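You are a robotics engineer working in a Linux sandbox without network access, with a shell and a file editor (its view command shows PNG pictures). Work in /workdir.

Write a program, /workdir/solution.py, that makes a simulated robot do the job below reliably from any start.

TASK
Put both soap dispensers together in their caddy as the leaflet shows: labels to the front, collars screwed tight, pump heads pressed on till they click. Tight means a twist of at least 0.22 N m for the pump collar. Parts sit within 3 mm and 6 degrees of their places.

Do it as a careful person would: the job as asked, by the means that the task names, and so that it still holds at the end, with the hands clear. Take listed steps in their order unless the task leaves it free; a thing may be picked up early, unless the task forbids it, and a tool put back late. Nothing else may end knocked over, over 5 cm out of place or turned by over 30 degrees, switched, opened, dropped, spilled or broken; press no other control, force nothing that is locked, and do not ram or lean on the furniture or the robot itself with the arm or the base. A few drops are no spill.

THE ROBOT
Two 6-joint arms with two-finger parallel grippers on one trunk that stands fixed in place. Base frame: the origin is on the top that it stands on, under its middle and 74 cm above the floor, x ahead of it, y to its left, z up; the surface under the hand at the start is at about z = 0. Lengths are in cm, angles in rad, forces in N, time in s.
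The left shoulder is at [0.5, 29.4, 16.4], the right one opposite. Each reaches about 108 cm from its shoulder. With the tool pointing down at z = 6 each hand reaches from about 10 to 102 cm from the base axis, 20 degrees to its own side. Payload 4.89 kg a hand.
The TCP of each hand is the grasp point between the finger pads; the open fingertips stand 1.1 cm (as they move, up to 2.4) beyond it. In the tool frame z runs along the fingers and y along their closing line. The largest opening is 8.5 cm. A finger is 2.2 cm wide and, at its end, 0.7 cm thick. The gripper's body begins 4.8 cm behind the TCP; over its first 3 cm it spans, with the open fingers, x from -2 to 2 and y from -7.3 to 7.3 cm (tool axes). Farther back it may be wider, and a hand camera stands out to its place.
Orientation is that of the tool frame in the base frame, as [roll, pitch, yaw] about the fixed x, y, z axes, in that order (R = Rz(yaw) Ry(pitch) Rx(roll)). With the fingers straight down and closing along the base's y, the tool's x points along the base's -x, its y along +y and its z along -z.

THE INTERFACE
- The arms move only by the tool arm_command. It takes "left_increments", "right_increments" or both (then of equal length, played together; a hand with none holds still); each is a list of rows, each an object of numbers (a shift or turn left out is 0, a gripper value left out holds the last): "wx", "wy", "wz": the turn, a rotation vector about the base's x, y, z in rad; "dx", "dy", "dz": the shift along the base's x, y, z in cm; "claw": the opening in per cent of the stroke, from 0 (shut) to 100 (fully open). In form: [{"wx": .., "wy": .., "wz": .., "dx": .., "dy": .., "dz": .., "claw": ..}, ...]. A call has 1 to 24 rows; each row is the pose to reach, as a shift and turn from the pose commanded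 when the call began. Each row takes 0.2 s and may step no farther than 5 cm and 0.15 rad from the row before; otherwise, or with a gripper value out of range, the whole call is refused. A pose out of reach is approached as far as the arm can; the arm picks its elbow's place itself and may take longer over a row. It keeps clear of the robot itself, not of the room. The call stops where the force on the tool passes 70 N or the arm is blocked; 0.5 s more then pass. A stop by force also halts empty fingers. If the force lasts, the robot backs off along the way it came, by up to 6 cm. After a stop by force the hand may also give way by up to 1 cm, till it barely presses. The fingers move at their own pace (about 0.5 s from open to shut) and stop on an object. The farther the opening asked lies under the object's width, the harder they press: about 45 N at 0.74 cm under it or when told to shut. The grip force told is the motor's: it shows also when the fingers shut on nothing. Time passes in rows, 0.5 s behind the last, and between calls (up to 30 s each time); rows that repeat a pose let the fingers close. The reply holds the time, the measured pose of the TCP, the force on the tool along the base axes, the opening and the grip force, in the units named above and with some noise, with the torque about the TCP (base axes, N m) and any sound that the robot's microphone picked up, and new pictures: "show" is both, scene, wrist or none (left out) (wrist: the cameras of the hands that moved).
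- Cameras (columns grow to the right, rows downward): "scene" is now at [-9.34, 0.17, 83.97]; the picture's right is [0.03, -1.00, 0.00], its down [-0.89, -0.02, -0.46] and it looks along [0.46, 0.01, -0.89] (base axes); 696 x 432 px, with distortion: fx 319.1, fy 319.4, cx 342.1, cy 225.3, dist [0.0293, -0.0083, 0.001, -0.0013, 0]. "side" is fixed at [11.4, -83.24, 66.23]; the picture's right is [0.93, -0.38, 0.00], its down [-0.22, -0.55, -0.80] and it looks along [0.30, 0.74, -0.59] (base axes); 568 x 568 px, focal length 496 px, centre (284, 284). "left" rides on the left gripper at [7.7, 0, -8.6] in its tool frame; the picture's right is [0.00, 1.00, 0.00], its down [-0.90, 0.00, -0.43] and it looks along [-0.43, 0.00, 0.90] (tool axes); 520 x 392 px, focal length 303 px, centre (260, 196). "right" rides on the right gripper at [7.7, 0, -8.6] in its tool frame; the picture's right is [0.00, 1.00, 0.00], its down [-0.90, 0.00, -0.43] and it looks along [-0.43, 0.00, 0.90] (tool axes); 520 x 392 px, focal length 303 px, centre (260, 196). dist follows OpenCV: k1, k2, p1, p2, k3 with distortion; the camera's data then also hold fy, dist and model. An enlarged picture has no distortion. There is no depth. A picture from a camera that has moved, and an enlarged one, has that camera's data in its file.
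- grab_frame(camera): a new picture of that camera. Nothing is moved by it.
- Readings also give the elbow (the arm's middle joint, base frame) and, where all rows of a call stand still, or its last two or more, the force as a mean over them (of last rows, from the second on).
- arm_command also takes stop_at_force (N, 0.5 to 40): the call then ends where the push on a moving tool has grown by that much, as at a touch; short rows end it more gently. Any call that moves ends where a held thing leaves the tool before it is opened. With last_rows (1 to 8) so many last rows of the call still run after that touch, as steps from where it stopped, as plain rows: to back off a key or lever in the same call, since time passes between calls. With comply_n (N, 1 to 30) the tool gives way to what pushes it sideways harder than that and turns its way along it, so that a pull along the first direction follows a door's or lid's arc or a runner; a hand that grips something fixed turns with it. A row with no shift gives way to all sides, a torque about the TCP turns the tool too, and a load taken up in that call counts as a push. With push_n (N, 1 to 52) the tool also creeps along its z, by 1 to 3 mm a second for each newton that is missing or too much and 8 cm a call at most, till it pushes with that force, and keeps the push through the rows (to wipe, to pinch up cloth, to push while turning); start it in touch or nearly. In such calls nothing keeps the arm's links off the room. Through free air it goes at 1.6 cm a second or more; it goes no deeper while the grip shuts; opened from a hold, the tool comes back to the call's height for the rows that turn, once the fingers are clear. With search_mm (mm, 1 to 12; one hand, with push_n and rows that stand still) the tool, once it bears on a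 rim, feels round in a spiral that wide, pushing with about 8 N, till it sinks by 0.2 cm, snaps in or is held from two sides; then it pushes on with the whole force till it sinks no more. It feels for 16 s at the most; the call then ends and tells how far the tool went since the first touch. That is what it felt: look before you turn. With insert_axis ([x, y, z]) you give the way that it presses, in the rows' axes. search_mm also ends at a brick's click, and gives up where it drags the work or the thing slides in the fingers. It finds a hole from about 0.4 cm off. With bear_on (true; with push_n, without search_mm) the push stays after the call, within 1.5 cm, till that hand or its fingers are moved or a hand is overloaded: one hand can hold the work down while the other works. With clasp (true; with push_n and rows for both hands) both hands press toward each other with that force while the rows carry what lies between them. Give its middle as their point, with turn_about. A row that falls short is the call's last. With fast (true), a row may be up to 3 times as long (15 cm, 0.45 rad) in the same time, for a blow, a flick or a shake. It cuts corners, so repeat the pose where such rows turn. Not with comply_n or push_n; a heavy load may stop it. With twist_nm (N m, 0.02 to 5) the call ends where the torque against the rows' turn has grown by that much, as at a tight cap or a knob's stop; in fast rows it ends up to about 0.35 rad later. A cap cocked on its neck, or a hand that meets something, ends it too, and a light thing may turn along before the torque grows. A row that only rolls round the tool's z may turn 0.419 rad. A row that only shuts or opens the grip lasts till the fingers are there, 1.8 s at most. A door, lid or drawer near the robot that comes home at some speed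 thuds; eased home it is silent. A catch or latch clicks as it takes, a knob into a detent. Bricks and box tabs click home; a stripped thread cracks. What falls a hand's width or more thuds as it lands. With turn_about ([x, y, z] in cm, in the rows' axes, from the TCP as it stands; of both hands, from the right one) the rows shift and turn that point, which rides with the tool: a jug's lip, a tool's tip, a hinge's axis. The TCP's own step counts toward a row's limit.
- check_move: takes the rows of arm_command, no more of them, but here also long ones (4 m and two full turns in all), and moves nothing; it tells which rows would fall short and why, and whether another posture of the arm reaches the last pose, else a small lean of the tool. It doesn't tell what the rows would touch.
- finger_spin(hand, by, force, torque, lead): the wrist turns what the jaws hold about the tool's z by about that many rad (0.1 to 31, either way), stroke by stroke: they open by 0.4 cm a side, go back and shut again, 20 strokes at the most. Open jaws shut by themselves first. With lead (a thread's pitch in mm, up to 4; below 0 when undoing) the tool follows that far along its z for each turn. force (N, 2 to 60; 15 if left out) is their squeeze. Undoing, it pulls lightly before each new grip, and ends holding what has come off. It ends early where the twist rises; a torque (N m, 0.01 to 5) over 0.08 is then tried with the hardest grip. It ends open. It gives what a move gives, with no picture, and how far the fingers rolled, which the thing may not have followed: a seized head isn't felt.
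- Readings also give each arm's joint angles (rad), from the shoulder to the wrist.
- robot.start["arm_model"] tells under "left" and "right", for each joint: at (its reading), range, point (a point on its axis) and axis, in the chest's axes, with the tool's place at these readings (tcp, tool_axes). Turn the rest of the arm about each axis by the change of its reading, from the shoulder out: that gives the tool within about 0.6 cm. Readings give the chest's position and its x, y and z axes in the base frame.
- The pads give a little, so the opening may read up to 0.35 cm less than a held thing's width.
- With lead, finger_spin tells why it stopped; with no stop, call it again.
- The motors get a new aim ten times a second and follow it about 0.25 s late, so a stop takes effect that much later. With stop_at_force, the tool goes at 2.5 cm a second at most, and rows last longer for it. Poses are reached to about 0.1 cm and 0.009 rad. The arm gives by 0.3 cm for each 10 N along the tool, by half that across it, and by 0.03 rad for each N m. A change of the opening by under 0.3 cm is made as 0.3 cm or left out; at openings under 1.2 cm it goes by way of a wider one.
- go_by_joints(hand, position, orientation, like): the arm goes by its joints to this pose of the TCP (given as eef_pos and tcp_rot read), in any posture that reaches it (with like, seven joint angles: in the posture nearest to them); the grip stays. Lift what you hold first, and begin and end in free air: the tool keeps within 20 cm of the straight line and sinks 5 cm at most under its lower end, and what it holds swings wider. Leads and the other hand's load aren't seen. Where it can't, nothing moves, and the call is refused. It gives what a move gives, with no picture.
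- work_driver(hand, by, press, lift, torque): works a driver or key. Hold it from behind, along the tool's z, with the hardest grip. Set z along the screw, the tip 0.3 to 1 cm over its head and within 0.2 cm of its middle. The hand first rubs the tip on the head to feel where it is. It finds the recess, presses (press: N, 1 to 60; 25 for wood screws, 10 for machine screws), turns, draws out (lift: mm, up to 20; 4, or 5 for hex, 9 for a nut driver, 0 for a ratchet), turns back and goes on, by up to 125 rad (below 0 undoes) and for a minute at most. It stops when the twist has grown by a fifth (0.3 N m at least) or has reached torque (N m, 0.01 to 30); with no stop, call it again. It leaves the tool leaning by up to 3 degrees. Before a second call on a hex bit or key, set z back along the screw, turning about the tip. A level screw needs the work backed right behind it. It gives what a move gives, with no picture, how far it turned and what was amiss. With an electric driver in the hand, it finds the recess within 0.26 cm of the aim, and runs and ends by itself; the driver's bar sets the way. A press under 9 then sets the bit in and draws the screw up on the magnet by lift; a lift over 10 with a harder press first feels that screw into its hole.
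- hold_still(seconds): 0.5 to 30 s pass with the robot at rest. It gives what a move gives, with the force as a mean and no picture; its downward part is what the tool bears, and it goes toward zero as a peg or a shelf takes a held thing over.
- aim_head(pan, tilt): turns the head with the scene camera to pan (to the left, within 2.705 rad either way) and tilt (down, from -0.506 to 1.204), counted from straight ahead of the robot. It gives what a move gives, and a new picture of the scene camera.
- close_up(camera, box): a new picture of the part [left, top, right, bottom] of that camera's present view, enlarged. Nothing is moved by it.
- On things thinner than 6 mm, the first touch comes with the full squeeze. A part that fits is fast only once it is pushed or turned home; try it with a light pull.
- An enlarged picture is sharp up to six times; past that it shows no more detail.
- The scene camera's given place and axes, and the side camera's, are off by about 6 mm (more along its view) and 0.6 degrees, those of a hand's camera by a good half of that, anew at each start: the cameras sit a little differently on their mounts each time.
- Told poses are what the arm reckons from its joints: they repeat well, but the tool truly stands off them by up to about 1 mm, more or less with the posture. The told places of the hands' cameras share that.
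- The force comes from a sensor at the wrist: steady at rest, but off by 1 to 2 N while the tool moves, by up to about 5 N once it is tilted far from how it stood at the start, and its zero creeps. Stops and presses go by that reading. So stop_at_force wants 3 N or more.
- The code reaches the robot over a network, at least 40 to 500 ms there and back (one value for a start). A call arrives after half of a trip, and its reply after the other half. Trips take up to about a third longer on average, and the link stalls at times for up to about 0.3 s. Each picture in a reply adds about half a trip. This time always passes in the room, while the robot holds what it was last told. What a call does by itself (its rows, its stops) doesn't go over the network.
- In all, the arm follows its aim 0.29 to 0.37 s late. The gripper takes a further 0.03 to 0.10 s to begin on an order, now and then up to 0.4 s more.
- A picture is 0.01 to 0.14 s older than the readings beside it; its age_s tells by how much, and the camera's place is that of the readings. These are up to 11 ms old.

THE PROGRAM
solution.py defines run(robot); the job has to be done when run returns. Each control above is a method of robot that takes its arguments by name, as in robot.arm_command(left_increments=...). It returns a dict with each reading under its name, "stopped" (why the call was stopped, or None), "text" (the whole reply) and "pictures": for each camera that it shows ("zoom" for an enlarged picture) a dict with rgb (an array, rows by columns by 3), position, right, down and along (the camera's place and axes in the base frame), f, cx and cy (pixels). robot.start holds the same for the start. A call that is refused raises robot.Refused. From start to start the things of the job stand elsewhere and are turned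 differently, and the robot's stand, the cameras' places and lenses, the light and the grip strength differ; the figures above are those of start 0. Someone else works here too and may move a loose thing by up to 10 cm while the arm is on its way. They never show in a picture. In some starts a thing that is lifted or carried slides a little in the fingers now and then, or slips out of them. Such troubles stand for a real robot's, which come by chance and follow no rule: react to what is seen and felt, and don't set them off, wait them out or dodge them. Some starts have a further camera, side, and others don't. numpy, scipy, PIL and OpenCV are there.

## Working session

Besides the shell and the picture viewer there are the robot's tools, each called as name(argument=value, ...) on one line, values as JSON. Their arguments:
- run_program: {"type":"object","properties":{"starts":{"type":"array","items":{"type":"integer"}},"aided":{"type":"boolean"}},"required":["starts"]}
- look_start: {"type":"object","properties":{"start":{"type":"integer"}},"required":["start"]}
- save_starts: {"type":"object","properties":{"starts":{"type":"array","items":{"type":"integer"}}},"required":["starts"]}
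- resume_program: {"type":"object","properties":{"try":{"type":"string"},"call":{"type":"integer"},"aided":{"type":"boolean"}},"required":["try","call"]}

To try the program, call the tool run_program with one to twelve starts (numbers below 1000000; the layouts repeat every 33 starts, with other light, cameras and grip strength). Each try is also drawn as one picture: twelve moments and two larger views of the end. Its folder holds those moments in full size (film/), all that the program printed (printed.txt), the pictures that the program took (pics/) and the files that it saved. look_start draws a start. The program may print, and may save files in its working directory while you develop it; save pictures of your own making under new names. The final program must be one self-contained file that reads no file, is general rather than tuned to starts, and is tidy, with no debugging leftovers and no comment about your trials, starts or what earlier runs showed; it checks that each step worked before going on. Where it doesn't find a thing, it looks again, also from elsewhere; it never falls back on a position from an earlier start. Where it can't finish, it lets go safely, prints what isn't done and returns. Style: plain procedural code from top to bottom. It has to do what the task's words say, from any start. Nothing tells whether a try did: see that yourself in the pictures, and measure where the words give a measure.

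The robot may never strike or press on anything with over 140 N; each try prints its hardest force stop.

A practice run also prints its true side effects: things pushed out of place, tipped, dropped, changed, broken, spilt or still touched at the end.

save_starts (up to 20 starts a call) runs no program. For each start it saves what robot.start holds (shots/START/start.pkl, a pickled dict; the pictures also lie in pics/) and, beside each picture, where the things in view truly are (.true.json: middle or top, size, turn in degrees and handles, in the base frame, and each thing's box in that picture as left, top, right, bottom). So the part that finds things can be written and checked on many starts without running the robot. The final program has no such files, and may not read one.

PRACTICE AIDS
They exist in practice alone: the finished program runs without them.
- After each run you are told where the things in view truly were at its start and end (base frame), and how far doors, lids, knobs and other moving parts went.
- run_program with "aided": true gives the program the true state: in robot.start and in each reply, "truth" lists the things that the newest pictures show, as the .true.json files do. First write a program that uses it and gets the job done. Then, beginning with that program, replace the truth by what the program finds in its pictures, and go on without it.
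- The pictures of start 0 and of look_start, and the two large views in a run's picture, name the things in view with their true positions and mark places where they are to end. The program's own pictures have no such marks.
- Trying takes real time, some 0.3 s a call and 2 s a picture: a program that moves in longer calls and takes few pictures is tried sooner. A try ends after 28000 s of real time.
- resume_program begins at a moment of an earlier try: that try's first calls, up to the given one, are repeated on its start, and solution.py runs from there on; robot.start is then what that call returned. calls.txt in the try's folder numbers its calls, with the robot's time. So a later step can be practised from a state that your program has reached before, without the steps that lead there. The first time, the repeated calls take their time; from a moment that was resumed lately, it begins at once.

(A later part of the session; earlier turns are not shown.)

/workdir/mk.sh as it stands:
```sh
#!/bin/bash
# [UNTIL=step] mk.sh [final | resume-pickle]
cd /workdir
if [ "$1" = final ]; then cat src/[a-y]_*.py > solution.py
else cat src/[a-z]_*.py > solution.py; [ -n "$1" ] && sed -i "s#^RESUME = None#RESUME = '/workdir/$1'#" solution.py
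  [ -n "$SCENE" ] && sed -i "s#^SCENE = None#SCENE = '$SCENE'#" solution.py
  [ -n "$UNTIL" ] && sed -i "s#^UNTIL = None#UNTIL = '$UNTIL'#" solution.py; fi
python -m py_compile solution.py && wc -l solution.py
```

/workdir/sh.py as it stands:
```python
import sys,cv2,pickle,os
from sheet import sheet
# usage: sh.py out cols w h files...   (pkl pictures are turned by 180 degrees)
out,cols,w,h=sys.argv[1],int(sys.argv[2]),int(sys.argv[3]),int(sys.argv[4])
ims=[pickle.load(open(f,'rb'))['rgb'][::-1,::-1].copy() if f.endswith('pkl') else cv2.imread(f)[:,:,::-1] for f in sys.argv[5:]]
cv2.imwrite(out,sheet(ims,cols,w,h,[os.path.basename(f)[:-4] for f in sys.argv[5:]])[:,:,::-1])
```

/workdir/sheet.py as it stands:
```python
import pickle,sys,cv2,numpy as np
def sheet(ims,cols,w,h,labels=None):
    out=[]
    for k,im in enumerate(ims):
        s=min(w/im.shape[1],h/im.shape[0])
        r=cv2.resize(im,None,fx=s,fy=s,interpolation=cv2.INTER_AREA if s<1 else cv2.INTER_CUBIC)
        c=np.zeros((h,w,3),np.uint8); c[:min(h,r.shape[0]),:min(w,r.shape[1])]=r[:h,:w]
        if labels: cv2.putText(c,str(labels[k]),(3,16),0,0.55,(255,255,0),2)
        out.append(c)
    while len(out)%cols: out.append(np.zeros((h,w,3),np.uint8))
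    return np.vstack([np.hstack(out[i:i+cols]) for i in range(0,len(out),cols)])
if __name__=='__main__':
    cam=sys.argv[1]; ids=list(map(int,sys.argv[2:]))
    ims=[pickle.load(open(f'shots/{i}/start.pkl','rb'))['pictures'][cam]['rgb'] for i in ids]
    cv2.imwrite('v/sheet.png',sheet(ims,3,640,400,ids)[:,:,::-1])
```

```bash
cd /workdir && cat src/h_steps.py src/z_dev.py
```

```text
# ---------------------------------------------------------------- putting the dispensers together

def seating(height, entry, rest, slack, guide, plain_tries):
    """height: of the part's foot over the bench when it is home. entry: how much higher it may first touch.
    rest: how much higher it is when the hand has lowered it. slack: within so much of that, it is surely on its seat.
    guide: the part by which the hand aims. plain_tries: how often it aims anew before it feels round for the way in."""
    return SimpleNamespace(height=height, entry=entry, rest=rest, slack=slack, guide=guide, plain_tries=plain_tries)


SEATS = {'bottle': seating(CADDY_FLOOR, 2.8, 0, 1.5, None, 1),
         'seal': seating(11.5, 0.6, 0.25, 0.22, 'bottle', 1),
         'insert': seating(2.3, 10.0, 0, 1.5, 'seal', 3),
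         'collar': seating(10.8, 4.9, 0.9, 0.4, 'insert', 0),
         'sleeve': seating(12.8, 2.9, 0, 0.9, 'insert', 0),
         'head': seating(14.55, 1.15, 0.65, 0.9, 'insert', 1)}
TIGHT = 0.22
POCKET_PLAY = 2.6                       # tightening turns a bottle clockwise in its pocket by up to so many degrees
FAINT = 0.15


def seat_of(step, pocket):
    """The pose of that step's part when it is home."""
    seat = of_kind('caddy')[0].pose @ frame((0, POCKETS[pocket], SEATS[step].height))
    if SEATS[step].guide:
        seat[:2, 3] = S.stacks[pocket][SEATS[step].guide].pose[:2, 3]
    return seat @ turned(Z, -POCKET_PLAY / 2 if step == 'head' else 0)


def showing(part, pose):
    """What there is to see of the part when it sits at that pose on a bottle."""
    return make_thing('stem' if part.kind == 'insert' else part.kind, pose)


def seek_caddy(hand):
    """Looks for the caddy from high above the place where it last stood."""
    place = middle_of(of_kind('caddy')[0])
    poses = [camera_at(hand, place + (0, y, 44), place, X) for y in (-9, 9)]
    if not place_fixture('caddy', [look(hand) for pose in poses if travel(hand, pose)]):
        raise Setback('the caddy was not found')


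def sight_caddy(hand):
    """The caddy as the hand's camera shows it near its place."""
    caddy = of_kind('caddy')[0]
    seen_in = sights_of(caddy, [look(hand, middle_of(caddy), 22)])
    found = make_thing('caddy', caddy.pose)
    fit(found, seen_in, LEVEL, 0.15)
    refit(found, seen_in, (1.5, 1.5, 0), LEVEL)
    return found


def sight_seat(hand, step, pocket):
    """Measures where the caddy and the part that takes the next one stand. False if the caddy doesn't show where it was."""
    found, stack = sight_caddy(hand), S.stacks[pocket]
    if found.score < 0.2:
        return False
    move_caddy(found.pose)
    if SEATS[step].guide:
        guide = stack[SEATS[step].guide]
        seen_in = sights_of(guide, [look(hand, apply(guide.pose, (guide.shape.height - 1) * Z), 9)])
        found, give = showing(guide, guide.pose), (0.3, 0.3, 0.01, 0.0005, 0.0005, 0.005)
        fit(found, seen_in, give, 0.1)
        if refit(found, seen_in, (0.5, 0.5, 0), give) > FAINT:
            guide.pose[:2, 3] = found.pose[:2, 3] + found.pose[:2, 2] * guide.shape.height
        elif found.score < FAINT / 2 or guide is list(stack.values())[-1]:
            if guide is list(stack.values())[-1]:
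                stack.popitem()
            raise Setback(f'the {guide.kind} no longer shows on its seat')
    return True


def excess(part, step):
    """How much higher the part is than the hand should be able to lower it."""
    return part.pose[2, 3] - SEATS[step].height - SEATS[step].rest


def put_on(step, pocket):
    """Lowers the held part onto its seat: a collar onto the thread, a head till it clicks.
    A hand that leans too far to see the seat has the other hand look for it."""
    part, hand, seat = S.held, S.held.hand, SEATS[step]
    spins = ALL_ROUND if HOLDS[part.kind].round else [0]
    is_blind = angle_between(part.grip[:3, 2], -Z) > 35
    if is_blind:
        seek_caddy(other_hand(hand))
    for attempt in range(3):
        goals = np.array([seat_of(step, pocket) @ turned(Z, spin) @ inverse(part.grip) for spin in spins])
        costs = effort(hand, goals, WIDEST, all_but(part, of_kind('caddy')[0], *S.stacks[pocket].values()))
        hovers = [frame((seat.entry + 7) * Z + 2 * side * goal[:3, 1]) @ goal for goal in goals for side in (1, -1)]
        _, index = reach_one([hand], hovers, penalties=np.repeat(costs, 2), beyond=np.repeat(frame(seat.rest * Z) @ goals, 2, 0))
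        check_grip()
        if not is_blind and not sight_seat(hand, step, pocket):
            seek_caddy(other_hand(hand))
            continue
        goal = seat_of(step, pocket) @ turned(Z, spins[index // 2]) @ inverse(part.grip)
        aside = np.cross(goal[:3, 1], Z) * (0, -0.6, 0.6)[attempt] * (step == 'insert')
        above, bottom = frame((seat.entry + 0.7) * Z + aside) @ goal, frame((seat.rest - 0.2) * Z) @ goal
        glide(hand, frame(2 * Z) @ above)
        glide(hand, above)
        if feel(hand, above, bottom, 5, 0.3 if step == 'insert' else 0.15) and not is_blind and sight_caddy(hand).score < 0.06:
            glide(hand, above)
            continue
        if excess(part, step) > 0.25:
            check_grip()
        if excess(part, step) > 0.25 and attempt >= seat.plain_tries:
            play(hand, [tool_pose(hand)] * 2, push_n=9, search_mm=3, insert_axis=[0, 0, -1])
        elif 0.25 < excess(part, step) < seat.slack and step != 'head':
            feel(hand, tool_pose(hand), bottom, 5, 0.15)
        if excess(part, step) < seat.slack and (step != 'head' or press_home(seat_of(step, pocket))):
            return
        rise(hand, seat.entry + 2 - seat.rest - excess(part, step))
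    raise Setback(f'the {part.kind} does not go onto its seat')


def tighten(hand, collar, seat):
    """Screws the collar down, then proves the twist with the hardest grip."""
    hold = HOLDS['collar']

    def square(foot, spin=0):
        place = np.r_[collar.pose[:2, 3], foot + hold.at[2, 3] - hold.bite + fingertip(hold.width)]
        return frame(place) @ turned(Z, yaw_of(tool_pose(hand)) + 180 + spin) @ DOWNWARD

    S.held = None
    if not is_near(tool_pose(hand), square(collar.pose[2, 3]), 0.2, 0.025):
        set_gap(hand, hold.width + 1.2)
        glide(hand, square(collar.pose[2, 3]))
    for _ in range(3):
        note(S.robot.finger_spin(hand=hand, by=25, force=20, torque=TIGHT + 0.08, lead=3))
        set_gap(hand, hold.width + 1.2)
        regrips = np.array([square(seat[2, 3] + 0.2, spin) for spin in (0, -30, 30)])
        glide(hand, regrips[np.abs(postures(hand, regrips)[0][:, 5]).argmin()])
        set_gap(hand, 0)
        gripped = tool_pose(hand)
        if gap_of(hand) < hold.width - 0.4:
            break
        play(hand, [gripped @ turned(Z, 0.7 * k) for k in range(1, 21)], twist_nm=TIGHT + 0.05)
        if 'torque' in (S.reply['stopped'] or ''):
            return
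    raise Setback('the collar does not come tight')


def press_home(seat):
    """Pushes the held head onto the stem till it clicks, and sets its nozzle to the front. False if it doesn't go on."""
    head, hand = S.held, S.held.hand
    home = frame((seat[2, 3] - head.pose[2, 3]) * Z) @ tool_pose(hand)
    for force in (22, 32):
        if not head.clicked:
            feel(hand, tool_pose(hand), frame(-GIVE * (force + 3) * Z) @ home, force, 0.08)
            play(hand, [frame(GIVE * S.reply[hand + '_contact_force'][2] * Z) @ tool_pose(hand)])
    check_grip()
    facing = nudged(head.pose, 0, Z * turn_of(seat @ inverse(head.pose)), head.pose[:3, 3])
    if angle_between(head.pose[:3, 0], facing[:3, 0]) > 2:
        glide(hand, facing @ inverse(head.grip))
    return head.clicked or head.pose[2, 3] < seat[2, 3] + 0.2


def is_home(part, step, pocket):
    """Looks at the part that was just let go, from further sides if need be, and tells whether it sits where and as it should."""
    hand, seat, views = S.busy, seat_of(step, pocket), []
    aim, size = (apply(seat, 12 * Z), 9) if step == 'insert' else (apply(seat, part.shape.middle), 2 * part.shape.radius + 3)
    for bearings in ((0, 15, -15) if step == 'bottle' else (), (35, 55, 15), (-35, -55, -15)):
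        if bearings:
            fronts = [seat @ turned(Z, bearing) @ frame((8, 0, 22 - seat[2, 3])) @ turned(Z, 180) @ DOWNWARD for bearing in bearings]
            reach_one([hand], fronts, penalties=np.arange(3))
        views.append(look(hand, aim, size))
        found, seen_in, higher = showing(part, seat), sights_of(part, views[-2:]), 0.7 * (len(views) > 2)
        fit(found, seen_in, (0.3, 0.3, 0.02, 0.002, 0.002, 0.1), 0.15)
        refit(found, seen_in, (0.7, 0.7, higher), (0.2, 0.2, 0.01 + higher / 7, *[0.002 if step == 'insert' else 0.03] * 2, 0.1))
        part.pose, part.score = found.pose, found.score
        if step == 'bottle':
            face_label(part, views)
        askew = np.degrees(np.linalg.norm(turn_of(part.pose @ inverse(seat)))) if step in ('bottle', 'head') else tilt_of(part.pose)
        if part.score > FAINT and gap_between(part.pose, seat) < 0.5 and askew < (4 if step == 'head' else 7):
            return True
    if part.score < 2 * FAINT:
        part.pose = seat
    return False


def fetch(kind, step, pocket):
    """Gets the step's part into a hand, upright. True if the hand has taken it on the stem, where it was left before."""
    for _ in range(4):
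        if S.held:
            set_down()
        part = next_part(kind, seat_of(step, pocket))
        grasp(part, seat_of(step, pocket))
        if SEATS[step].guide == 'insert' and np.hypot(*(part.pose - seat_of(step, pocket))[:2, 3]) < 0.5 and excess(part, step) < 0.5:
            return True
        lift(part)
        if part.direct:
            return False
    raise Setback(f'the {kind} could not be stood upright')


def open_jobs():
    """The steps still to do, in the leaflet's order. The bottle in hand goes first; one that gives trouble waits for the other."""
    pockets = sorted(S.stacks, key=lambda pocket: -1 if S.held and S.held.kind == pocket else S.attempts['bottle', pocket] // 3)
    return [(step, pocket) for step in SEATS for pocket in pockets if step not in S.stacks[pocket]]


def install():
    """Fetches the part for the next step, fits it and checks it.
    A part still in hand gets one more try with that grip; an insert, which would roll away, is not put down at all."""
    step, pocket = open_jobs()[0]
    kind = pocket if step == 'bottle' else step
    S.attempts[step, pocket] += 1
    if S.held and S.held.kind == kind and S.held.direct:
        S.held.direct = kind == 'insert'
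        put_on(step, pocket)
    elif not fetch(kind, step, pocket) or (step == 'head' and not press_home(seat_of(step, pocket))):
        put_on(step, pocket)
    part, hand, seat = S.held, S.held.hand, seat_of(step, pocket)
    if step == 'collar':
        tighten(hand, part, seat)
    let_go(hand)
    rise(hand, 6)
    if not is_home(part, step, pocket):
        raise Setback(f'the {kind} does not sit as it should')
    part.pose = frame(np.r_[(part.pose - seat)[:2, 3], 0]) @ seat
    S.stacks[pocket][step] = part
    print(f'{S.reply["clock"]:.0f} s: the {step} is fitted ({pocket})')


def back_off():
    """After a setback: the hand lets go unless it carries a part, and draws back if it is down among the things."""
    hand = S.busy
    if not S.held and S.reply[hand + '_grip_force'] > 3:
        let_go(hand)
    if room_among(all_but(S.held), tool_pose(hand)[None, :3, 3], 0, 5.0)[0] < 4 or tool_pose(hand)[2, 3] < 8:
        play(hand, straight(tool_pose(hand), tool_pose(hand) @ frame(-6 * Z), 2.5))


def persist(action, *arguments):
    """Tries the action till it works, a few times at most."""
    for attempt in range(8):
        try:
            if attempt:
                back_off()
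            action(*arguments)
            return True
        except (Setback, S.robot.Refused) as setback:
            print(f'{S.reply["clock"]:.0f} s: {setback}')
    return False


def begin(robot):
    S.robot, S.reply, S.held, S.busy = robot, robot.start, None, 'left'
    S.arms = {hand: make_arm(hand) for hand in HANDS}
    S.mount = {hand: inverse(tool_pose(hand)) @ camera_pose(robot.start['pictures'][hand]) for hand in HANDS}
    S.correction, S.calibrated = {hand: np.eye(4) for hand in HANDS}, set()
    S.things = [make_thing('arm base', frame((*arm.points[0, :2], 0))) for arm in S.arms.values()]
    S.things += [make_thing('mast', np.eye(4)), make_thing('walls', frame(NEAREST_BOARD))]
    S.stacks, S.attempts = {pocket: {} for pocket in POCKETS}, collections.Counter()
    S.spares, S.views, S.searches, S.outdated, S.fruitless = [], [], 0, True, False


def run(robot):
    begin(robot)
    if persist(survey):
        for bottle in sorted(of_kind(*POCKETS), key=lambda bottle: gap_between(bottle.pose, of_kind('caddy')[0].pose)):
            S.stacks[bottle.kind] = S.stacks.pop(bottle.kind)
        while open_jobs() and sum(S.attempts.values()) < 60 and persist(install):
            pass
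    if open_jobs():
        persist(back_off)
    if S.held:
        persist(set_down)
    for hand in (S.busy, other_hand(S.busy)):
        persist(park, hand, parkings(hand))
    undone = ', '.join(f'{step} ({pocket})' for step, pocket in open_jobs())
    print(f'Not done: {undone}' if undone else 'Both dispensers are put together.')


# ================================================================ development only
import sys, os, time, pickle, traceback, builtins, re
np.set_printoptions(precision=2, suppress=True, linewidth=200)
D = SimpleNamespace(n=0, truth={}, shots=0, log=open('log.txt', 'w', buffering=1), t0=time.process_time(), w0=time.time(), fails=0)
RESUME = None
CHECKS_COUNT = True
UNTIL = None
SCENE = None
MAXFAIL, MAXTIME = 4, 1500
NAMES = {'soap caddy': 'caddy', 'hand soap bottle': 'amber bottle', 'dish soap bottle': 'green bottle', 'neck seal': 'seal', 'pump insert': 'insert',
         'pump collar': 'collar', 'stem sleeve': 'sleeve', 'pump head': 'head', 'linen basket': 'basket', 'leaflet': 'leaflet',
         'bottle board': 'bottle board', 'pump board': 'pump board'}
def log(*a): builtins.print(*a, file=D.log)
def print(*a):
    log('##', *a)
    if 'is fitted' not in str(a) and 'put together' not in str(a):
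        builtins.print(*a); D.fails += 1; snapshot('fail')
        if D.fails >= MAXFAIL or S.reply['clock'] > MAXTIME: raise SystemError('given up')
def chain():
    f, out = sys._getframe(2), []
    while f and f.f_code.co_name not in ('persist', '_run'):
        if not f.f_code.co_name.startswith(('<', '_')) and f.f_code.co_name not in ('play', 'follow'): out.append(f.f_code.co_name)
        f = f.f_back
    return '<'.join(out[:4])
class Proxy:
    def __init__(self, robot): self.r, self.start, self.Refused = robot, robot.start, robot.Refused
    def __getattr__(self, name):
        def _call(**k):
            D.n += 1
            try: r = getattr(self.r, name)(**k)
            except self.r.Refused as e:
                log(D.n, 'REFUSED', name, chain(), e); raise
            hand = k.get('hand') or k.get('camera') or ('left' if 'left_increments' in k else 'right')
            opts = {a: b for a, b in k.items() if 'increments' not in a and a not in ('hand', 'camera', 'box')}
            if r.get('truth') and r.get('pictures'): D.truth = r['truth']
            if name == 'check_move':
                D.n -= not CHECKS_COUNT
                if 'every row' not in r['text']: log(D.n, hand[0].upper(), 'CHECK', chain(), len(k[hand + '_increments']), r['text'][:130])
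            elif hand + '_eef_pos' in r:
                T = frame(r[hand + '_eef_pos'], Rotation.from_euler('xyz', r[hand + '_tcp_rot']).as_rotvec())
                extra = [l for l in r['text'].split('\n') if not re.match(r'(clock|left_|right_|chest|head pan|stopped|left joints allow|right joints allow|hardest press|stops so far|$)', l)]
                log(f"{D.n} {r['clock']:.0f}s {hand[0].upper()} {chain()} n{len(k.get(hand + '_increments', []))} {opts or ''} p{T[:3, 3]} tilt{angle_between(T[:3, 2], -Z):.0f} "
                    f"yaw{(yaw_of(T)) % 360 - 180:.0f} gap{r[hand + '_finger_gap']:.2f} g{r[hand + '_grip_force']:.0f} F{np.array(r[hand + '_contact_force']).round(1)}",
                    ('STOP ' + r['stopped'].replace('the force on the tool changed by as much as was asked', 'touch').split('; the commanded')[0]) if r.get('stopped') else '', ' | '.join(extra)[:400])
            else: log(D.n, hand[0].upper(), name, chain())
            return r
        return _call
def true_of(thing):
    c = [t for t in (D.truth.values() if isinstance(D.truth, dict) else D.truth) if NAMES.get(t['name']) == thing.kind]
    if not c: return ''
    t = min(c, key=lambda t: np.linalg.norm(middle_of(thing) - t['centre']))
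    m = apply(thing.pose, (0, 0, thing.shape.middle[2])) if thing.kind == 'head' and 0 else middle_of(thing)
    return f" err{m - t['centre']} truetilt{t.get('tilt') or 0} dyaw{(yaw_of(thing.pose) - t['yaw'] + 90 + 180) % 360 - 180:.0f}"
def told(thing): return f"{thing.kind} {thing.score:.2f} at{thing.pose[:3, 3]} tilt{tilt_of(thing.pose):.1f} yaw{yaw_of(thing.pose):.0f}" + true_of(thing)
def shot(view, things, name):
    im = (255 * (view.rgb / 255.) ** 0.7).astype('u1').copy()
    for t in things:
        e = outline(t.shape, t.pose, eye_pose(view)[:3, 3], planes_in([view.fingers, *all_but(t)]), 200, True)
        for u, v in project(view, apply(t.pose, e.point)):
            if 0 <= u < im.shape[1] - 1 and 0 <= v < im.shape[0] - 1: im[int(round(v)), int(round(u))] = (0, 255, 0)
    os.makedirs('d', exist_ok=True)
    cv2.imwrite(f'd/{D.n:04d}_{name}.jpg', im[::-1, ::-1, ::-1], [cv2.IMWRITE_JPEG_QUALITY, 88])
def after(name):
    def _deco(post):
        old = globals()[name]
        def _new(*a, **k):
            try:
                out = old(*a, **k)
            except Setback:
                post(None, *a, **k); raise
            post(out, *a, **k)
            return out
        _new.__name__ = name
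        globals()[name] = _new
    return _deco
_make_view = make_view
def make_view(hand, picture, gap):
    v = _make_view(hand, picture, gap); v.rgb = picture['rgb']; D.view = v
    os.makedirs('k', exist_ok=True)
    keep = {k: picture[k] for k in ('position', 'right', 'down', 'along', 'f', 'cx', 'cy')}
    pickle.dump(dict(keep, jpg=cv2.imencode('.png', picture['rgb'])[1], hand=hand, gap=gap, truth=D.truth, why=chain(), mount=S.mount, correction=dict(S.correction),
                     things=[(t.kind, t.pose.copy(), t.score, is_fitted(t), t is S.held) for t in S.things]), open(f'k/{D.n:04d}.pkl', 'wb'))
    return v
@after('survey')
def _(out):
    for t in S.things + S.spares:
        if t.shape.point.size: log('   ', 'spare' if any(t is s for s in S.spares) else '', told(t))
    log('    cpu', round(time.process_time() - D.t0), 'corr', {h: np.r_[c[:3, 3], np.degrees(turn_of(c))] for h, c in S.correction.items()})
    for i, v in enumerate(S.views): shot(v, [t for t in S.things if t.shape.point.size], f'survey{i}')
@after('recognise')
def _(out, part, views): log('    recognise', told(part)); shot(views[-1], [part], 'rec_' + part.kind[:5])
@after('face_label')
def _(out, bottle, views): log('    label', out, label_signs(bottle, views), told(bottle))
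@after('check_grip')
def _(out):
    p = S.held
    if p: log('    grip', p.grip[:3, 3], 'axis', p.grip[:3, 2], told(p)); shot(D.view, [p], 'grip_' + p.kind[:5])
@after('sight_seat')
def _(out, hand, step, pocket):
    g = [of_kind('caddy')[0]] + ([S.stacks[pocket][SEATS[step].guide]] if SEATS[step].guide in S.stacks[pocket] else [])
    log('    seat', out, D.scores[-2:], *map(told, g)); shot(D.view, g, 'seat_' + step)
D.scores = []
@after('sight_caddy')
def _(out, hand):
    if out: log('    caddy', (out.pose - of_kind('caddy')[0].pose)[:2, 3], told(out))
@after('refit')
def _(out, *a): D.scores.append(round(float(out), 2))
@after('is_home')
def _(out, part, step, pocket): log('    home', out, (part.pose - seat_of(step, pocket))[:3, 3], told(part)); shot(D.view, [part], 'home_' + step)
@after('fit_mount')
def _(out, hand, *a): log('    mount', hand, np.round(out, 2))
@after('hover_over')
def _(out, part, seat, choices, loyalty):
    if out: log('    plan', len(choices), f'{out.hand} cost{out.cost:.1f} gap{out.gap:.1f} direct{out.direct} near{out.at_hand} p{out.tool[:3, 3]} z{out.tool[:3, 2]} y{out.tool[:3, 1]}')
def snapshot(folder):
    os.makedirs(folder, exist_ok=True)
    pickle.dump({k: v for k, v in vars(S).items() if k not in ('robot', 'views', 'reply')} | {'start': dict(S.robot.start), 'last': dict(S.reply)}, open(f'{folder}/{D.n:04d}.pkl', 'wb'))
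_persist = persist
def persist(action, *a):
    if RESUME and action is survey and not D.__dict__.get('skipped'):
        D.skipped = True; return True
    D.begun, D.fails = True, 0
    if action is install and open_jobs()[0][0] == UNTIL: raise SystemError('enough')
    log('=====', action.__name__, open_jobs()[:1], 'call', D.n, 'cpu', round(time.process_time() - D.t0), 'real', round(time.time() - D.w0))
    snapshot('st')
    return _persist(action, *a)
_run, _begin = run, begin
def begin(robot):
    if not RESUME: return _begin(robot)
    saved = pickle.load(open(RESUME, 'rb')); now = robot.start if 'left_eef_pos' in robot.start else saved['last']; saved.pop('last', 0); robot.start = saved.pop('start')
    vars(S).update(saved); S.robot, S.reply, S.views = robot, now, []
    D.n = int(os.path.basename(RESUME)[:4])
    for t in S.things + S.spares: t.shape = SHAPES[t.kind]
def run(robot):
    try: (globals()[SCENE] if SCENE else _run)(Proxy(robot))
    except SystemError: log('GIVEN UP')
    except Exception: log(traceback.format_exc()); builtins.print(traceback.format_exc()[-200:])
    log('cpu', round(time.process_time() - D.t0))

def truth_list(): return list(D.truth.values() if isinstance(D.truth, dict) else D.truth)
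def drop(robot):
    global seat_of, MAXFAIL
    begin(robot); MAXFAIL = 99
    seat_of = lambda step, pocket: of_kind('caddy')[0].pose @ frame((0, POCKETS[pocket], SEATS[step].height))
    rng = np.random.default_rng(int(abs(robot.start['pictures']['left']['rgb'].astype(int).sum()) % 99991))
    if not persist(survey): return
    S.stacks['amber bottle'] = {'x%d' % i: b for i, b in enumerate(of_kind(*POCKETS))}
    kinds = ['head', 'head', 'sleeve', 'collar', 'seal', 'insert']
    for kind in kinds:
        try:
            part = next_part(kind, np.eye(4)); grasp(part, seat_of(kind, 'amber bottle')); h = rng.uniform(1.5, 9) + (11 if kind == 'insert' else 0)
            rise(part.hand, h); hand = part.hand
            S.held, S.things = None, all_but(part)
            way = np.r_[rng.normal(size=2), 0.6]; way[0] = -abs(way[0])
            here = tool_pose(hand)
            note(S.robot.arm_command(**{hand + '_increments': [dict(zip(('dx', 'dy', 'dz'), (unit(way) * 1.5 * k).tolist()), **({'claw': (part.gap + 1) / .085} if k > 1 else {})) for k in range(1, 6)]}))
            log('DROPPED', kind, 'from', round(h, 1), here[:3, 3]); rise(hand, 4)
        except Setback as e: log('DROP FAILED', kind, e); S.held = None; back_off()
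    S.outdated = True
    def one(kind):
        fetch(kind, kind, 'amber bottle'); part = S.held; rise(part.hand, 3); check_grip(); log('GOT', told(part))
        set_down(); S.stacks['amber bottle'][str(D.n)] = part
    persist(survey)
    for t in truth_list(): log('TRUTH', t['name'], np.round(t['centre'], 1), t.get('tilt'))
    for kind in ('sleeve', 'collar', 'seal', 'head', 'insert'):
        odd = [t for t in loose(kind) if tilt_of(t.pose) > 8 and not (kind == 'sleeve' and tilt_of(t.pose) > 170)]
        for part in loose(kind):
            if not any(part is o for o in odd) and part.score > 0.25: S.stacks['amber bottle'][str(id(part))] = part
        for _ in range(len(loose(kind))):
            t0 = S.reply['clock']; log('=====', 'RECOVER', kind, [round(tilt_of(t.pose)) for t in loose(kind)])
            tilts = [round(tilt_of(t.pose)) for t in loose(kind)]
            for attempt in range(3):
                try:
                    if attempt: back_off()
                    one(kind); builtins.print('OK', kind, tilts, round(S.reply['clock'] - t0)); break
                except (Setback, S.robot.Refused) as e: log('##', e); snapshot('fail'); builtins.print(' ', e)
            else:
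                builtins.print('FAILED', kind, tilts); break
            if S.reply['clock'] > 1100: return
```

```bash
cd /workdir && ./mk.sh final && cat sb.sh ev.sh dev.py ed.py
```

```text
1738 solution.py
#!/bin/bash
# sb.sh run-dir [lines before] [lines after]: the setbacks of a run with their context
grep -v "grab_frame\|close_up\|overview\|^     [a-z]" $1/log.txt | grep -B${2:-6} -A${3:-0} -P '^## (?!.*(is fitted|put together))' | sed 's/<fetch<install//; s/<install//; s/<grasp<fetch//' | cut -c1-${W:-200}
#!/bin/bash
# ev.sh runs/X [regex of kinds]: compact events
k=${2:-.}
grep -v "^[0-9]* [0-9]*s \|close_up\|grab_frame\|cpu \|mount" $1/log.txt | grep "^##\|=====\|DROP\|$k" | cut -c1-${3:-170}
grep "STOP\|CHECK\|REFUSED" $1/log.txt | grep -v "touch" | cut -c1-220 | head -${4:-5}
import glob,pickle,time,sys,os
for _f in sorted(glob.glob('/workdir/src/[a-y]_*.py')): exec(compile(open(_f).read(),_f,'exec'))
from sheet import sheet
np.set_printoptions(precision=3,suppress=True,linewidth=200)
M0=frame((7.7,0,-8.6),(0,-0.4446,0))@turned(Z,90)
def reset():
    S.mount={h:M0 for h in HANDS}; S.correction={h:np.eye(4) for h in HANDS}; S.things=[]; S.outdated=False
def load(d,pat):
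    out=[]
    for f in sorted(glob.glob(f'{d}/{pat}.pkl')):
        p=pickle.load(open(f,'rb')); v=make_view(p['hand'],p,p['gap']); v.rgb=p['rgb']; v.name=os.path.basename(f)[:-4]; v.truth=p.get('truth'); out.append(v)
    return out
NAMES={'soap caddy':'caddy','hand soap bottle':'amber bottle','dish soap bottle':'green bottle','neck seal':'seal','pump insert':'insert','pump collar':'collar','stem sleeve':'sleeve','pump head':'head','linen basket':'basket','leaflet':'leaflet','bottle board':'bottle board','pump board':'pump board'}
def from_truth(t):
    k=NAMES.get(t['name'])
    if k is None: return None
    T=turned(Z,t['yaw']-90); T[:3,3]=t['centre']-T[:3,:3]@SHAPES[k].middle
    if k in('caddy','leaflet','basket','bottle board','pump board'): T[2,3]=0
    elif not t['tilt']: T[2,3]=t['foot_top_z'][0]
    th=make_thing(k,T); th.tilt=t['tilt']; th.centre=np.array(t['centre']); return th
def truth(d): return [from_truth(t) for t in pickle.load(open(d+'/truth.p','rb')).values()]
def draw(view,things,k=1,gamma=0.7,crop=None,others=()):
    im=cv2.resize((255*(view.rgb/255.)**gamma).astype('u1'),None,fx=k,fy=k,interpolation=cv2.INTER_CUBIC)
    for t in things:
        if t is None: continue
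        e=outline(t.shape,t.pose,eye_pose(view)[:3,3],planes_in([view.fingers,*others]),200); P=apply(t.pose,e.point); O=getattr(e,'outward',P)
        for (u,v),o in zip((project(view,P)+.5)*k-.5,O):
            if 0<=u<im.shape[1]-1 and 0<=v<im.shape[0]-1: im[int(round(v)),int(round(u))]=(0,255,0) if o.any() else (255,0,255); im[int(round(v)),int(round(u))+1 if u<im.shape[1]-2 else 0]=im[int(round(v)),int(round(u))]
    if crop is not None:
        c=(project(view,crop[0])+.5)*k; r=int(crop[1]*pixels_per_cm(view,crop[0])*k/2); im=cv2.getRectSubPix(im,(2*r,2*r),(float(round(c[0]))-.5,float(round(c[1]))-.5))
    return im[::-1,::-1].copy()
def show(ims,cols,w,h,labels=None,name='a'): cv2.imwrite(f'/workdir/v/{name}.png',sheet(ims,cols,w,h,labels)[:,:,::-1])
DIRS=sorted(glob.glob('/workdir/runs/013_start*'))
def calib(d):
    reset(); f=d+'/corr.p'
    if os.path.exists(f): S.correction=pickle.load(open(f,'rb'))

def fixtures(d):
    S.things=[make_thing(k,T) for k,T in pickle.load(open(d+'/fix.p','rb'))]+[make_thing('arm base',frame((6,y,0))) for y in (42,-42)]+[make_thing('mast',np.eye(4))]
def err(t,T):
    g=min((x for x in T if x and (x.kind==t.kind or 1)),key=lambda x:np.linalg.norm(x.centre-middle_of(t))); return g,middle_of(t)-g.centre

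def kload(f):
    """Restores the state saved with a picture of a dev run."""
    p=pickle.load(open(f,'rb')); p['rgb']=cv2.imdecode(p['jpg'],-1); S.mount,S.correction=p['mount'],p['correction']; S.things=[]; S.held=None; S.stacks={k:{} for k in POCKETS}; S.outdated=False
    for k,P,sc,fitted,held in p['things']:
        if k not in SHAPES: continue
        t=make_thing(k,P); t.score=sc; S.things.append(t)
        if held: S.held=t
    v=make_view(p['hand'],p,p['gap']); v.rgb=p['rgb']; v.truth=p['truth']; v.why=p['why']; v.name=os.path.basename(f)[:-4]
    return v
def terr(t,v):
    c=[x for x in v.truth if NAMES.get(x['name'])==t.kind]
    if not c: return ''
    g=min(c,key=lambda x:np.linalg.norm(middle_of(t)-x['centre'])); return f"err{(middle_of(t)-g['centre']).round(2)} tt{g['tilt']}"

def stload(f):
    saved=pickle.load(open(f,'rb')); start=saved.pop('start'); last=saved.pop('last',None); vars(S).update(saved); S.robot=SimpleNamespace(start=start); S.reply=last; S.views=[]
    for t in S.things+S.spares: t.shape=SHAPES[t.kind]
    S.arms={h:make_arm(h) for h in HANDS}
def sub(f,a,b,n=1):
    s=open(f).read(); assert s.count(a)>=1,(f,a); assert n==0 or s.count(a)==n,(f,a,s.count(a)); open(f,'w').write(s.replace(a,b))
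def func(f,name,new):
    """replace a whole top-level function"""
    import re
    s=open(f).read(); m=re.search(r'^def '+name+r'\(.*?(?=\n\n\n|\n*\Z)',s,re.S|re.M); assert m,(f,name)
    open(f,'w').write(s[:m.start()]+new.strip('\n')+s[m.end():])
A,B,C,Dd,Ee,F,G,H,Zz=['/workdir/src/'+x for x in ('a_geometry.py','b_vision.py','c_find.py','d_arms.py','e_moves.py','f_survey.py','g_handle.py','h_steps.py','z_dev.py')]
```

run_program(starts=[363,375])

```text
start 363: the program ran to its end; ended at 2291 s after 1219 calls; force stops 0; side effects: none; picture: runs/033_start363/film.png
truly, at the start (base frame, cm): soap caddy middle [31.6, -1.8, 1.8], turned -76.0 degrees; hand soap bottle middle [26.4, 8.6, 5.3], turned 103.0 degrees; neck seal middle [30.4, 34.0, 1.4], turned -135.0 degrees; pump insert middle [43.5, -20.5, 8.1], turned -90.0 degrees; stem sleeve middle [17.2, 4.9, 0.6], turned -58.0 degrees; dish soap bottle middle [43.7, 41.1, 6.1], turned -130.0 degrees; neck seal middle [26.9, 24.2, 1.4], turned 69.0 degrees; pump insert middle [43.5, -29.5, 8.1], turned -90.0 degrees; stem sleeve middle [20.8, -25.7, 0.6], turned 8.0 degrees; pump collar middle [28.0, -17.0, 2.0], turned -90.0 degrees; pump head middle [34.7, -20.5, 2.1], turned -90.0 degrees; pump collar middle [28.0, -33.0, 2.0], turned -90.0 degrees; pump head middle [34.7, -29.5, 2.1], turned -90.0 degrees; leaflet middle [58.3, 0.0, 13.3], turned -93.0 degrees; napkin middle [37.3, -53.3, 2.7], its own corners [[41.1, -53.1, 0.6], [45.0, -59.4, 2.5], [28.7, -66.2, 0.7], [29.4, -41.4, 4.4]], 36% lying open; linen basket middle [37.0, -55.5, 3.3], turned -90.0 degrees
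truly, at the end (base frame, cm): soap caddy middle [31.6, -1.8, 1.8], turned -76.0 degrees; hand soap bottle middle [30.5, 2.6, 6.5], turned -76.0 degrees; neck seal middle [30.5, 2.6, 11.9], turned 179.0 degrees; pump insert middle [30.5, 2.6, 9.0], turned -81.0 degrees; stem sleeve middle [17.2, 4.9, 0.6], turned -58.0 degrees; dish soap bottle middle [32.7, -6.2, 6.5], turned -76.0 degrees; neck seal middle [32.7, -6.2, 11.9], turned 29.0 degrees; pump insert middle [43.5, -29.5, 8.1], turned -90.0 degrees; stem sleeve middle [20.8, -25.7, 0.6], turned 8.0 degrees; pump collar middle [28.0, -17.0, 2.0], turned -90.0 degrees; pump head middle [34.7, -20.5, 2.1], turned -90.0 degrees; pump collar middle [28.0, -33.0, 2.0], turned -90.0 degrees; pump head middle [34.7, -29.5, 2.1], turned -90.0 degrees; napkin middle [37.3, -53.3, 2.7], its own corners [[41.1, -53.1, 0.6], [45.0, -59.4, 2.5], [28.7, -66.2, 0.7], [29.4, -41.4, 4.4]], 36% lying open; linen basket middle [37.0, -55.5, 3.3], turned -90.0 degrees
156 s: the bottle is fitted (amber bottle)
208 s: the bottle is fitted (green bottle)
220 s: the fingers missed the seal
248 s: the seal is fitted (amber bottle)
257 s: the seal is not where it was seen
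341 s: the seal is fitted (green bottle)
374 s: the insert is fitted (amber bottle)
600 s: no insert was found
776 s: the insert is not where it was seen
985 s: no insert was found
1266 s: no insert was found
1535 s: no insert was found
1766 s: the insert is not where it was seen
1979 s: no insert was found
2259 s: no insert was found
Not done: insert (green bottle), collar (amber bottle), collar (green bottle), sleeve (amber bottle), sleeve (green bottle), head (amber bottle), head (green bottle)

start 375: the program ran to its end; ended at 675 s after 357 calls; force stops 0; side effects: none; picture: runs/033_start375/film.png
truly, at the start (base frame, cm): soap caddy middle [33.9, 7.2, 1.8], turned -92.0 degrees; hand soap bottle middle [41.1, 39.2, 6.7], turned 3.0 degrees; neck seal middle [10.8, 25.2, 0.4], turned 116.0 degrees; pump insert middle [43.5, -10.5, 8.1], turned -90.0 degrees; stem sleeve middle [15.9, -6.5, 0.6], turned 48.0 degrees; dish soap bottle middle [19.3, 21.8, 5.7], turned -94.0 degrees; neck seal middle [39.8, 26.4, 1.4], turned -141.0 degrees; pump insert middle [43.5, -19.5, 8.1], turned -90.0 degrees; stem sleeve middle [26.0, 6.8, 0.6], turned 18.0 degrees; pump collar middle [28.0, -7.0, 2.0], turned -90.0 degrees; pump head middle [34.6, -10.5, 2.1], turned -90.0 degrees; pump collar middle [28.0, -23.0, 2.0], turned -90.0 degrees; pump head middle [34.6, -19.5, 2.1], turned -90.0 degrees; pump board middle [36.0, -15.0, 5.7], turned -90.0 degrees; leaflet middle [59.8, 10.1, 13.3], turned -90.0 degrees; napkin middle [37.2, -43.3, 2.7], its own corners [[41.1, -43.1, 0.6], [45.0, -49.4, 2.5], [28.7, -56.2, 0.7], [29.4, -31.4, 4.4]], 36% lying open
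truly, at the end (base frame, cm): soap caddy middle [33.9, 7.2, 1.8], turned -92.0 degrees; hand soap bottle middle [34.1, 11.7, 6.5], turned -94.0 degrees; neck seal middle [34.1, 11.7, 11.9], turned 85.0 degrees; pump insert middle [33.7, 2.5, 9.0], turned -89.0 degrees; stem sleeve middle [33.7, 2.5, 13.4], turned 32.0 degrees; dish soap bottle middle [33.7, 2.5, 6.5], turned -95.0 degrees; neck seal middle [33.7, 2.5, 11.9], turned 173.0 degrees; pump insert middle [34.1, 11.7, 9.0], turned -53.0 degrees; stem sleeve middle [34.1, 11.7, 13.4], turned 27.0 degrees; pump collar middle [33.7, 2.5, 11.8], turned -106.0 degrees; pump head middle [32.4, 2.6, 15.7], turned -94.0 degrees; pump collar middle [34.1, 11.7, 11.8], turned -81.0 degrees; pump head middle [32.7, 11.8, 15.7], turned -94.0 degrees; napkin middle [37.2, -43.3, 2.7], its own corners [[41.1, -43.1, 0.6], [45.0, -49.4, 2.5], [28.7, -56.2, 0.7], [29.4, -31.4, 4.4]], 36% lying open; linen basket middle [37.0, -45.5, 3.3], turned -90.0 degrees; bottle board middle [35.0, 34.0, 0.7], turned -90.0 degrees
137 s: the bottle is fitted (green bottle)
185 s: the bottle is fitted (amber bottle)
209 s: the seal is fitted (green bottle)
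244 s: the seal is fitted (amber bottle)
274 s: the insert is fitted (green bottle)
305 s: the insert is fitted (amber bottle)
411 s: the collar is fitted (green bottle)
545 s: the collar is fitted (amber bottle)
574 s: the sleeve is fitted (green bottle)
609 s: the sleeve is fitted (amber bottle)
639 s: the head is fitted (green bottle)
671 s: the head is fitted (amber bottle)
Both dispensers are put together.
```

View /workdir/runs/033_start363/film.png

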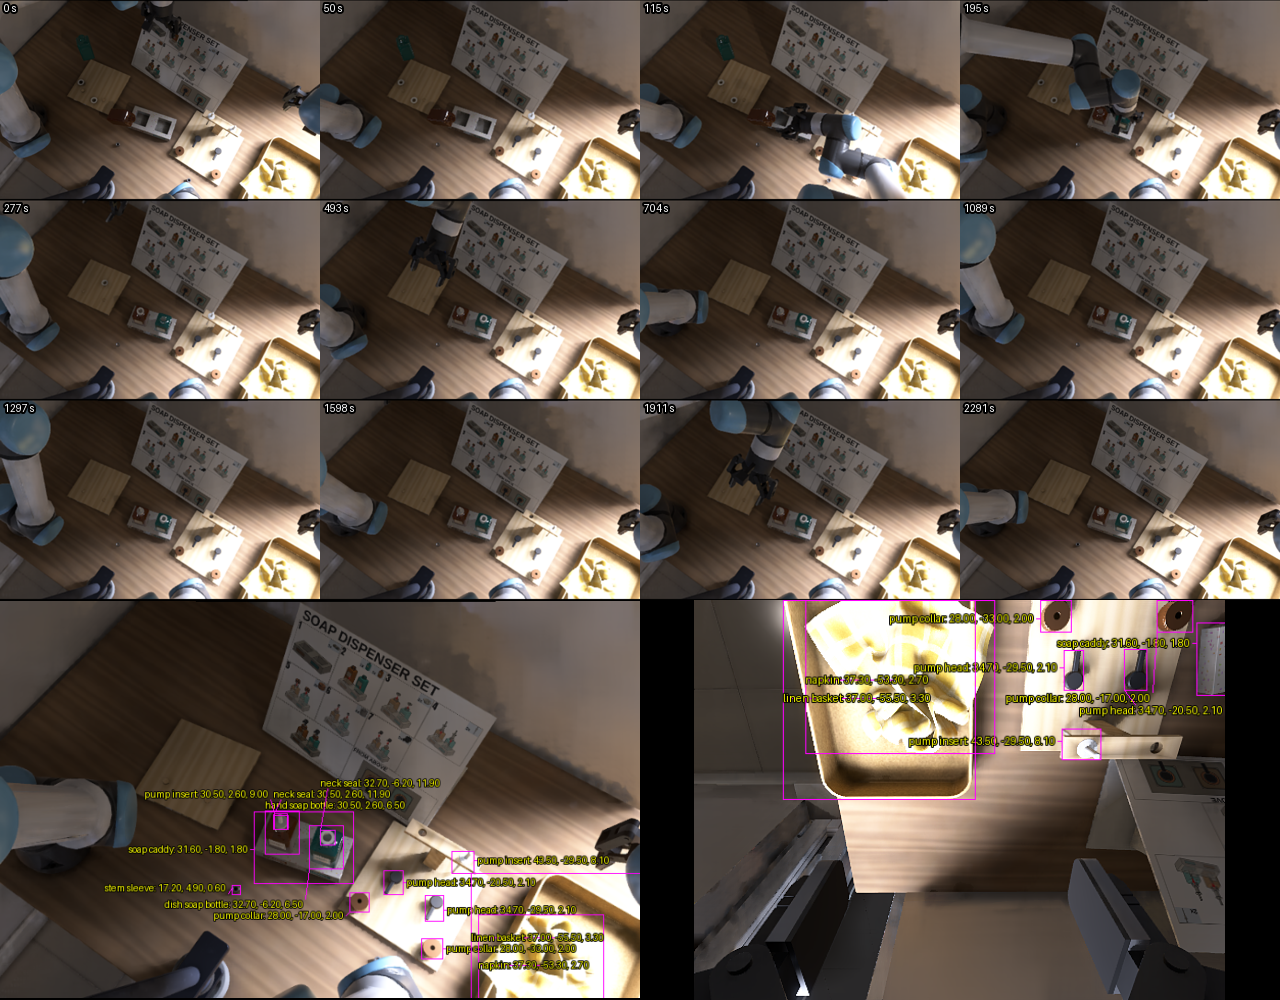

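```bash
cd /workdir && ls runs/033_start363 runs/033_start363/pics | head -80; sed -n 1,60p runs/033_start363/calls.txt | cut -c1-160
```

```text
runs/033_start363:
calls.txt
film
film.png
pics
printed.txt
solution.py

runs/033_start363/pics:
000_left.json
000_left.png
000_right.json
000_right.png
000_scene.json
000_scene.png
000_side.json
000_side.png
006_right.json
006_right.png
009_right.json
009_right.png
013_right.json
013_right.png
019_left.json
019_left.png
022_left.json
022_left.png
025_left.json
025_left.png
029_zoom.json
029_zoom.png
033_zoom.json
033_zoom.png
036_zoom.json
036_zoom.png
040_zoom.json
040_zoom.png
045_zoom.json
045_zoom.png
051_zoom.json
051_zoom.png
055_zoom.json
055_zoom.png
058_zoom.json
058_zoom.png
062_zoom.json
062_zoom.png
067_zoom.json
067_zoom.png
071_zoom.json
071_zoom.png
075_zoom.json
075_zoom.png
079_zoom.json
079_zoom.png
091_zoom.json
091_zoom.png
092_zoom.json
092_zoom.png
1004_zoom.json
1004_zoom.png
1007_right.json
1007_right.png
1010_right.json
1010_right.png
1013_right.json
1013_right.png
1018_left.json
1018_left.png
1021_left.json
1021_left.png
1024_left.json
1024_left.png
1027_left.json
1027_left.png
1033_right.json
1033_right.png
1036_right.json
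1036_right.png
1039_right.json
1 0.3 s check_move
2 3.6 s arm_command
3 3.8 s check_move
4 6.4 s arm_command
5 6.6 s grab_frame
6 7.0 s check_move
7 9.1 s arm_command
8 9.3 s grab_frame
9 9.6 s check_move
10 11.7 s arm_command
11 11.8 s grab_frame
12 13.5 s check_move
13 15.4 s arm_command
14 15.7 s check_move
15 19.2 s arm_command
16 19.4 s grab_frame
17 19.7 s check_move
18 21.8 s arm_command
19 22.0 s grab_frame
20 22.3 s check_move
21 24.2 s arm_command
22 24.4 s grab_frame
23 26.9 s check_move
24 28.9 s arm_command
25 29.1 s close_up
26 29.5 s check_move
27 31.1 s arm_command
28 31.3 s close_up
29 31.7 s check_move
30 33.6 s arm_command
31 33.8 s close_up
32 34.2 s check_move
33 37.9 s arm_command
34 38.0 s close_up
35 38.5 s check_move
36 43.3 s arm_command
37 45.5 s arm_command
38 45.7 s close_up
39 46.5 s check_move
40 50.2 s arm_command
41 50.4 s check_move
42 53.9 s arm_command
43 54.0 s close_up
44 54.4 s check_move
45 56.1 s arm_command
46 56.3 s close_up
47 56.7 s check_move
48 58.3 s arm_command
49 58.5 s close_up
50 58.9 s check_move
51 62.5 s arm_command
52 62.7 s close_up
53 63.1 s check_move
54 68.0 s arm_command
55 70.2 s arm_command
56 70.4 s close_up
57 100.7 s check_move
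58 102.8 s arm_command
59 103.0 s close_up
60 103.6 s check_move
```

```bash
cd /workdir && python sh.py v/a.png 3 520 392 runs/033_start363/pics/{006,009,013}_right.png runs/033_start363/pics/{1007,1010,1013}_right.png; cat runs/033_start363/pics/009_right.json
```

```text
{"position": [42.03, -26.97, 45.98], "right": [-0.0045, 1.0, -0.0011], "down": [0.9978, 0.0044, -0.0662], "along": [-0.0662, -0.0014, -0.9978], "f": 302.6, "cx": 260.0, "cy": 196.0, "age_s": 0.025}
```

View /workdir/v/a.png

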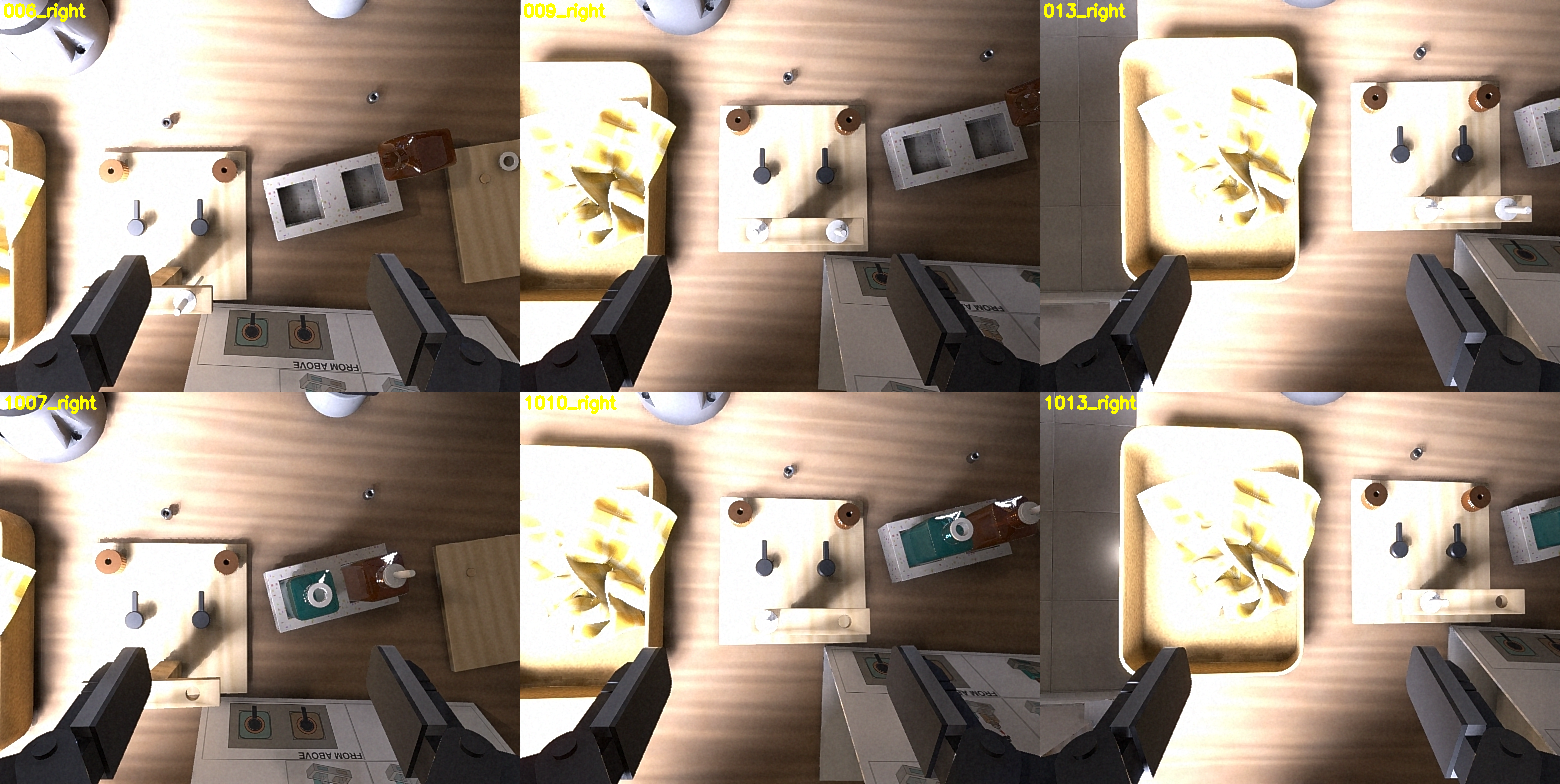

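```bash
cd /workdir; awk '$2>335 && $2<380' runs/033_start363/calls.txt | grep -v check_move | head -30; ls runs/033_start363/pics | grep png | sort -n | sed -n 30,80p | tr '\n' ' '
```

```text
191 335.6 s arm_command
192 338.3 s arm_command
193 339.6 s arm_command
194 341.0 s arm_command
195 341.2 s close_up
197 344.2 s arm_command
198 344.3 s close_up
200 346.8 s arm_command
201 350.2 s arm_command
202 351.5 s arm_command
203 353.6 s arm_command
204 354.8 s arm_command
206 357.8 s arm_command
207 357.9 s close_up
208 358.6 s close_up
209 359.0 s close_up
210 360.5 s arm_command
211 361.5 s arm_command
212 366.4 s arm_command
213 371.0 s arm_command
214 372.3 s arm_command
215 373.7 s arm_command
216 374.0 s close_up
218 378.1 s arm_command
126_zoom.png 127_zoom.png 133_zoom.png 139_zoom.png 142_zoom.png 151_zoom.png 161_zoom.png 162_zoom.png 163_zoom.png 170_zoom.png 173_zoom.png 176_zoom.png 182_right.png 185_right.png 188_right.png 193_left.png 197_left.png 200_left.png 203_left.png 207_zoom.png 216_zoom.png 217_zoom.png 219_zoom.png 225_zoom.png 228_zoom.png 238_zoom.png 239_zoom.png 240_zoom.png 248_zoom.png 253_right.png 256_right.png 259_right.png 265_left.png 268_left.png 271_left.png 274_left.png 280_right.png 283_right.png 286_right.png 289_right.png 292_right.png 298_left.png 301_left.png 304_left.png 307_left.png 310_left.png 316_right.png 319_right.png 322_right.png 325_right.png 328_right.png 
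```

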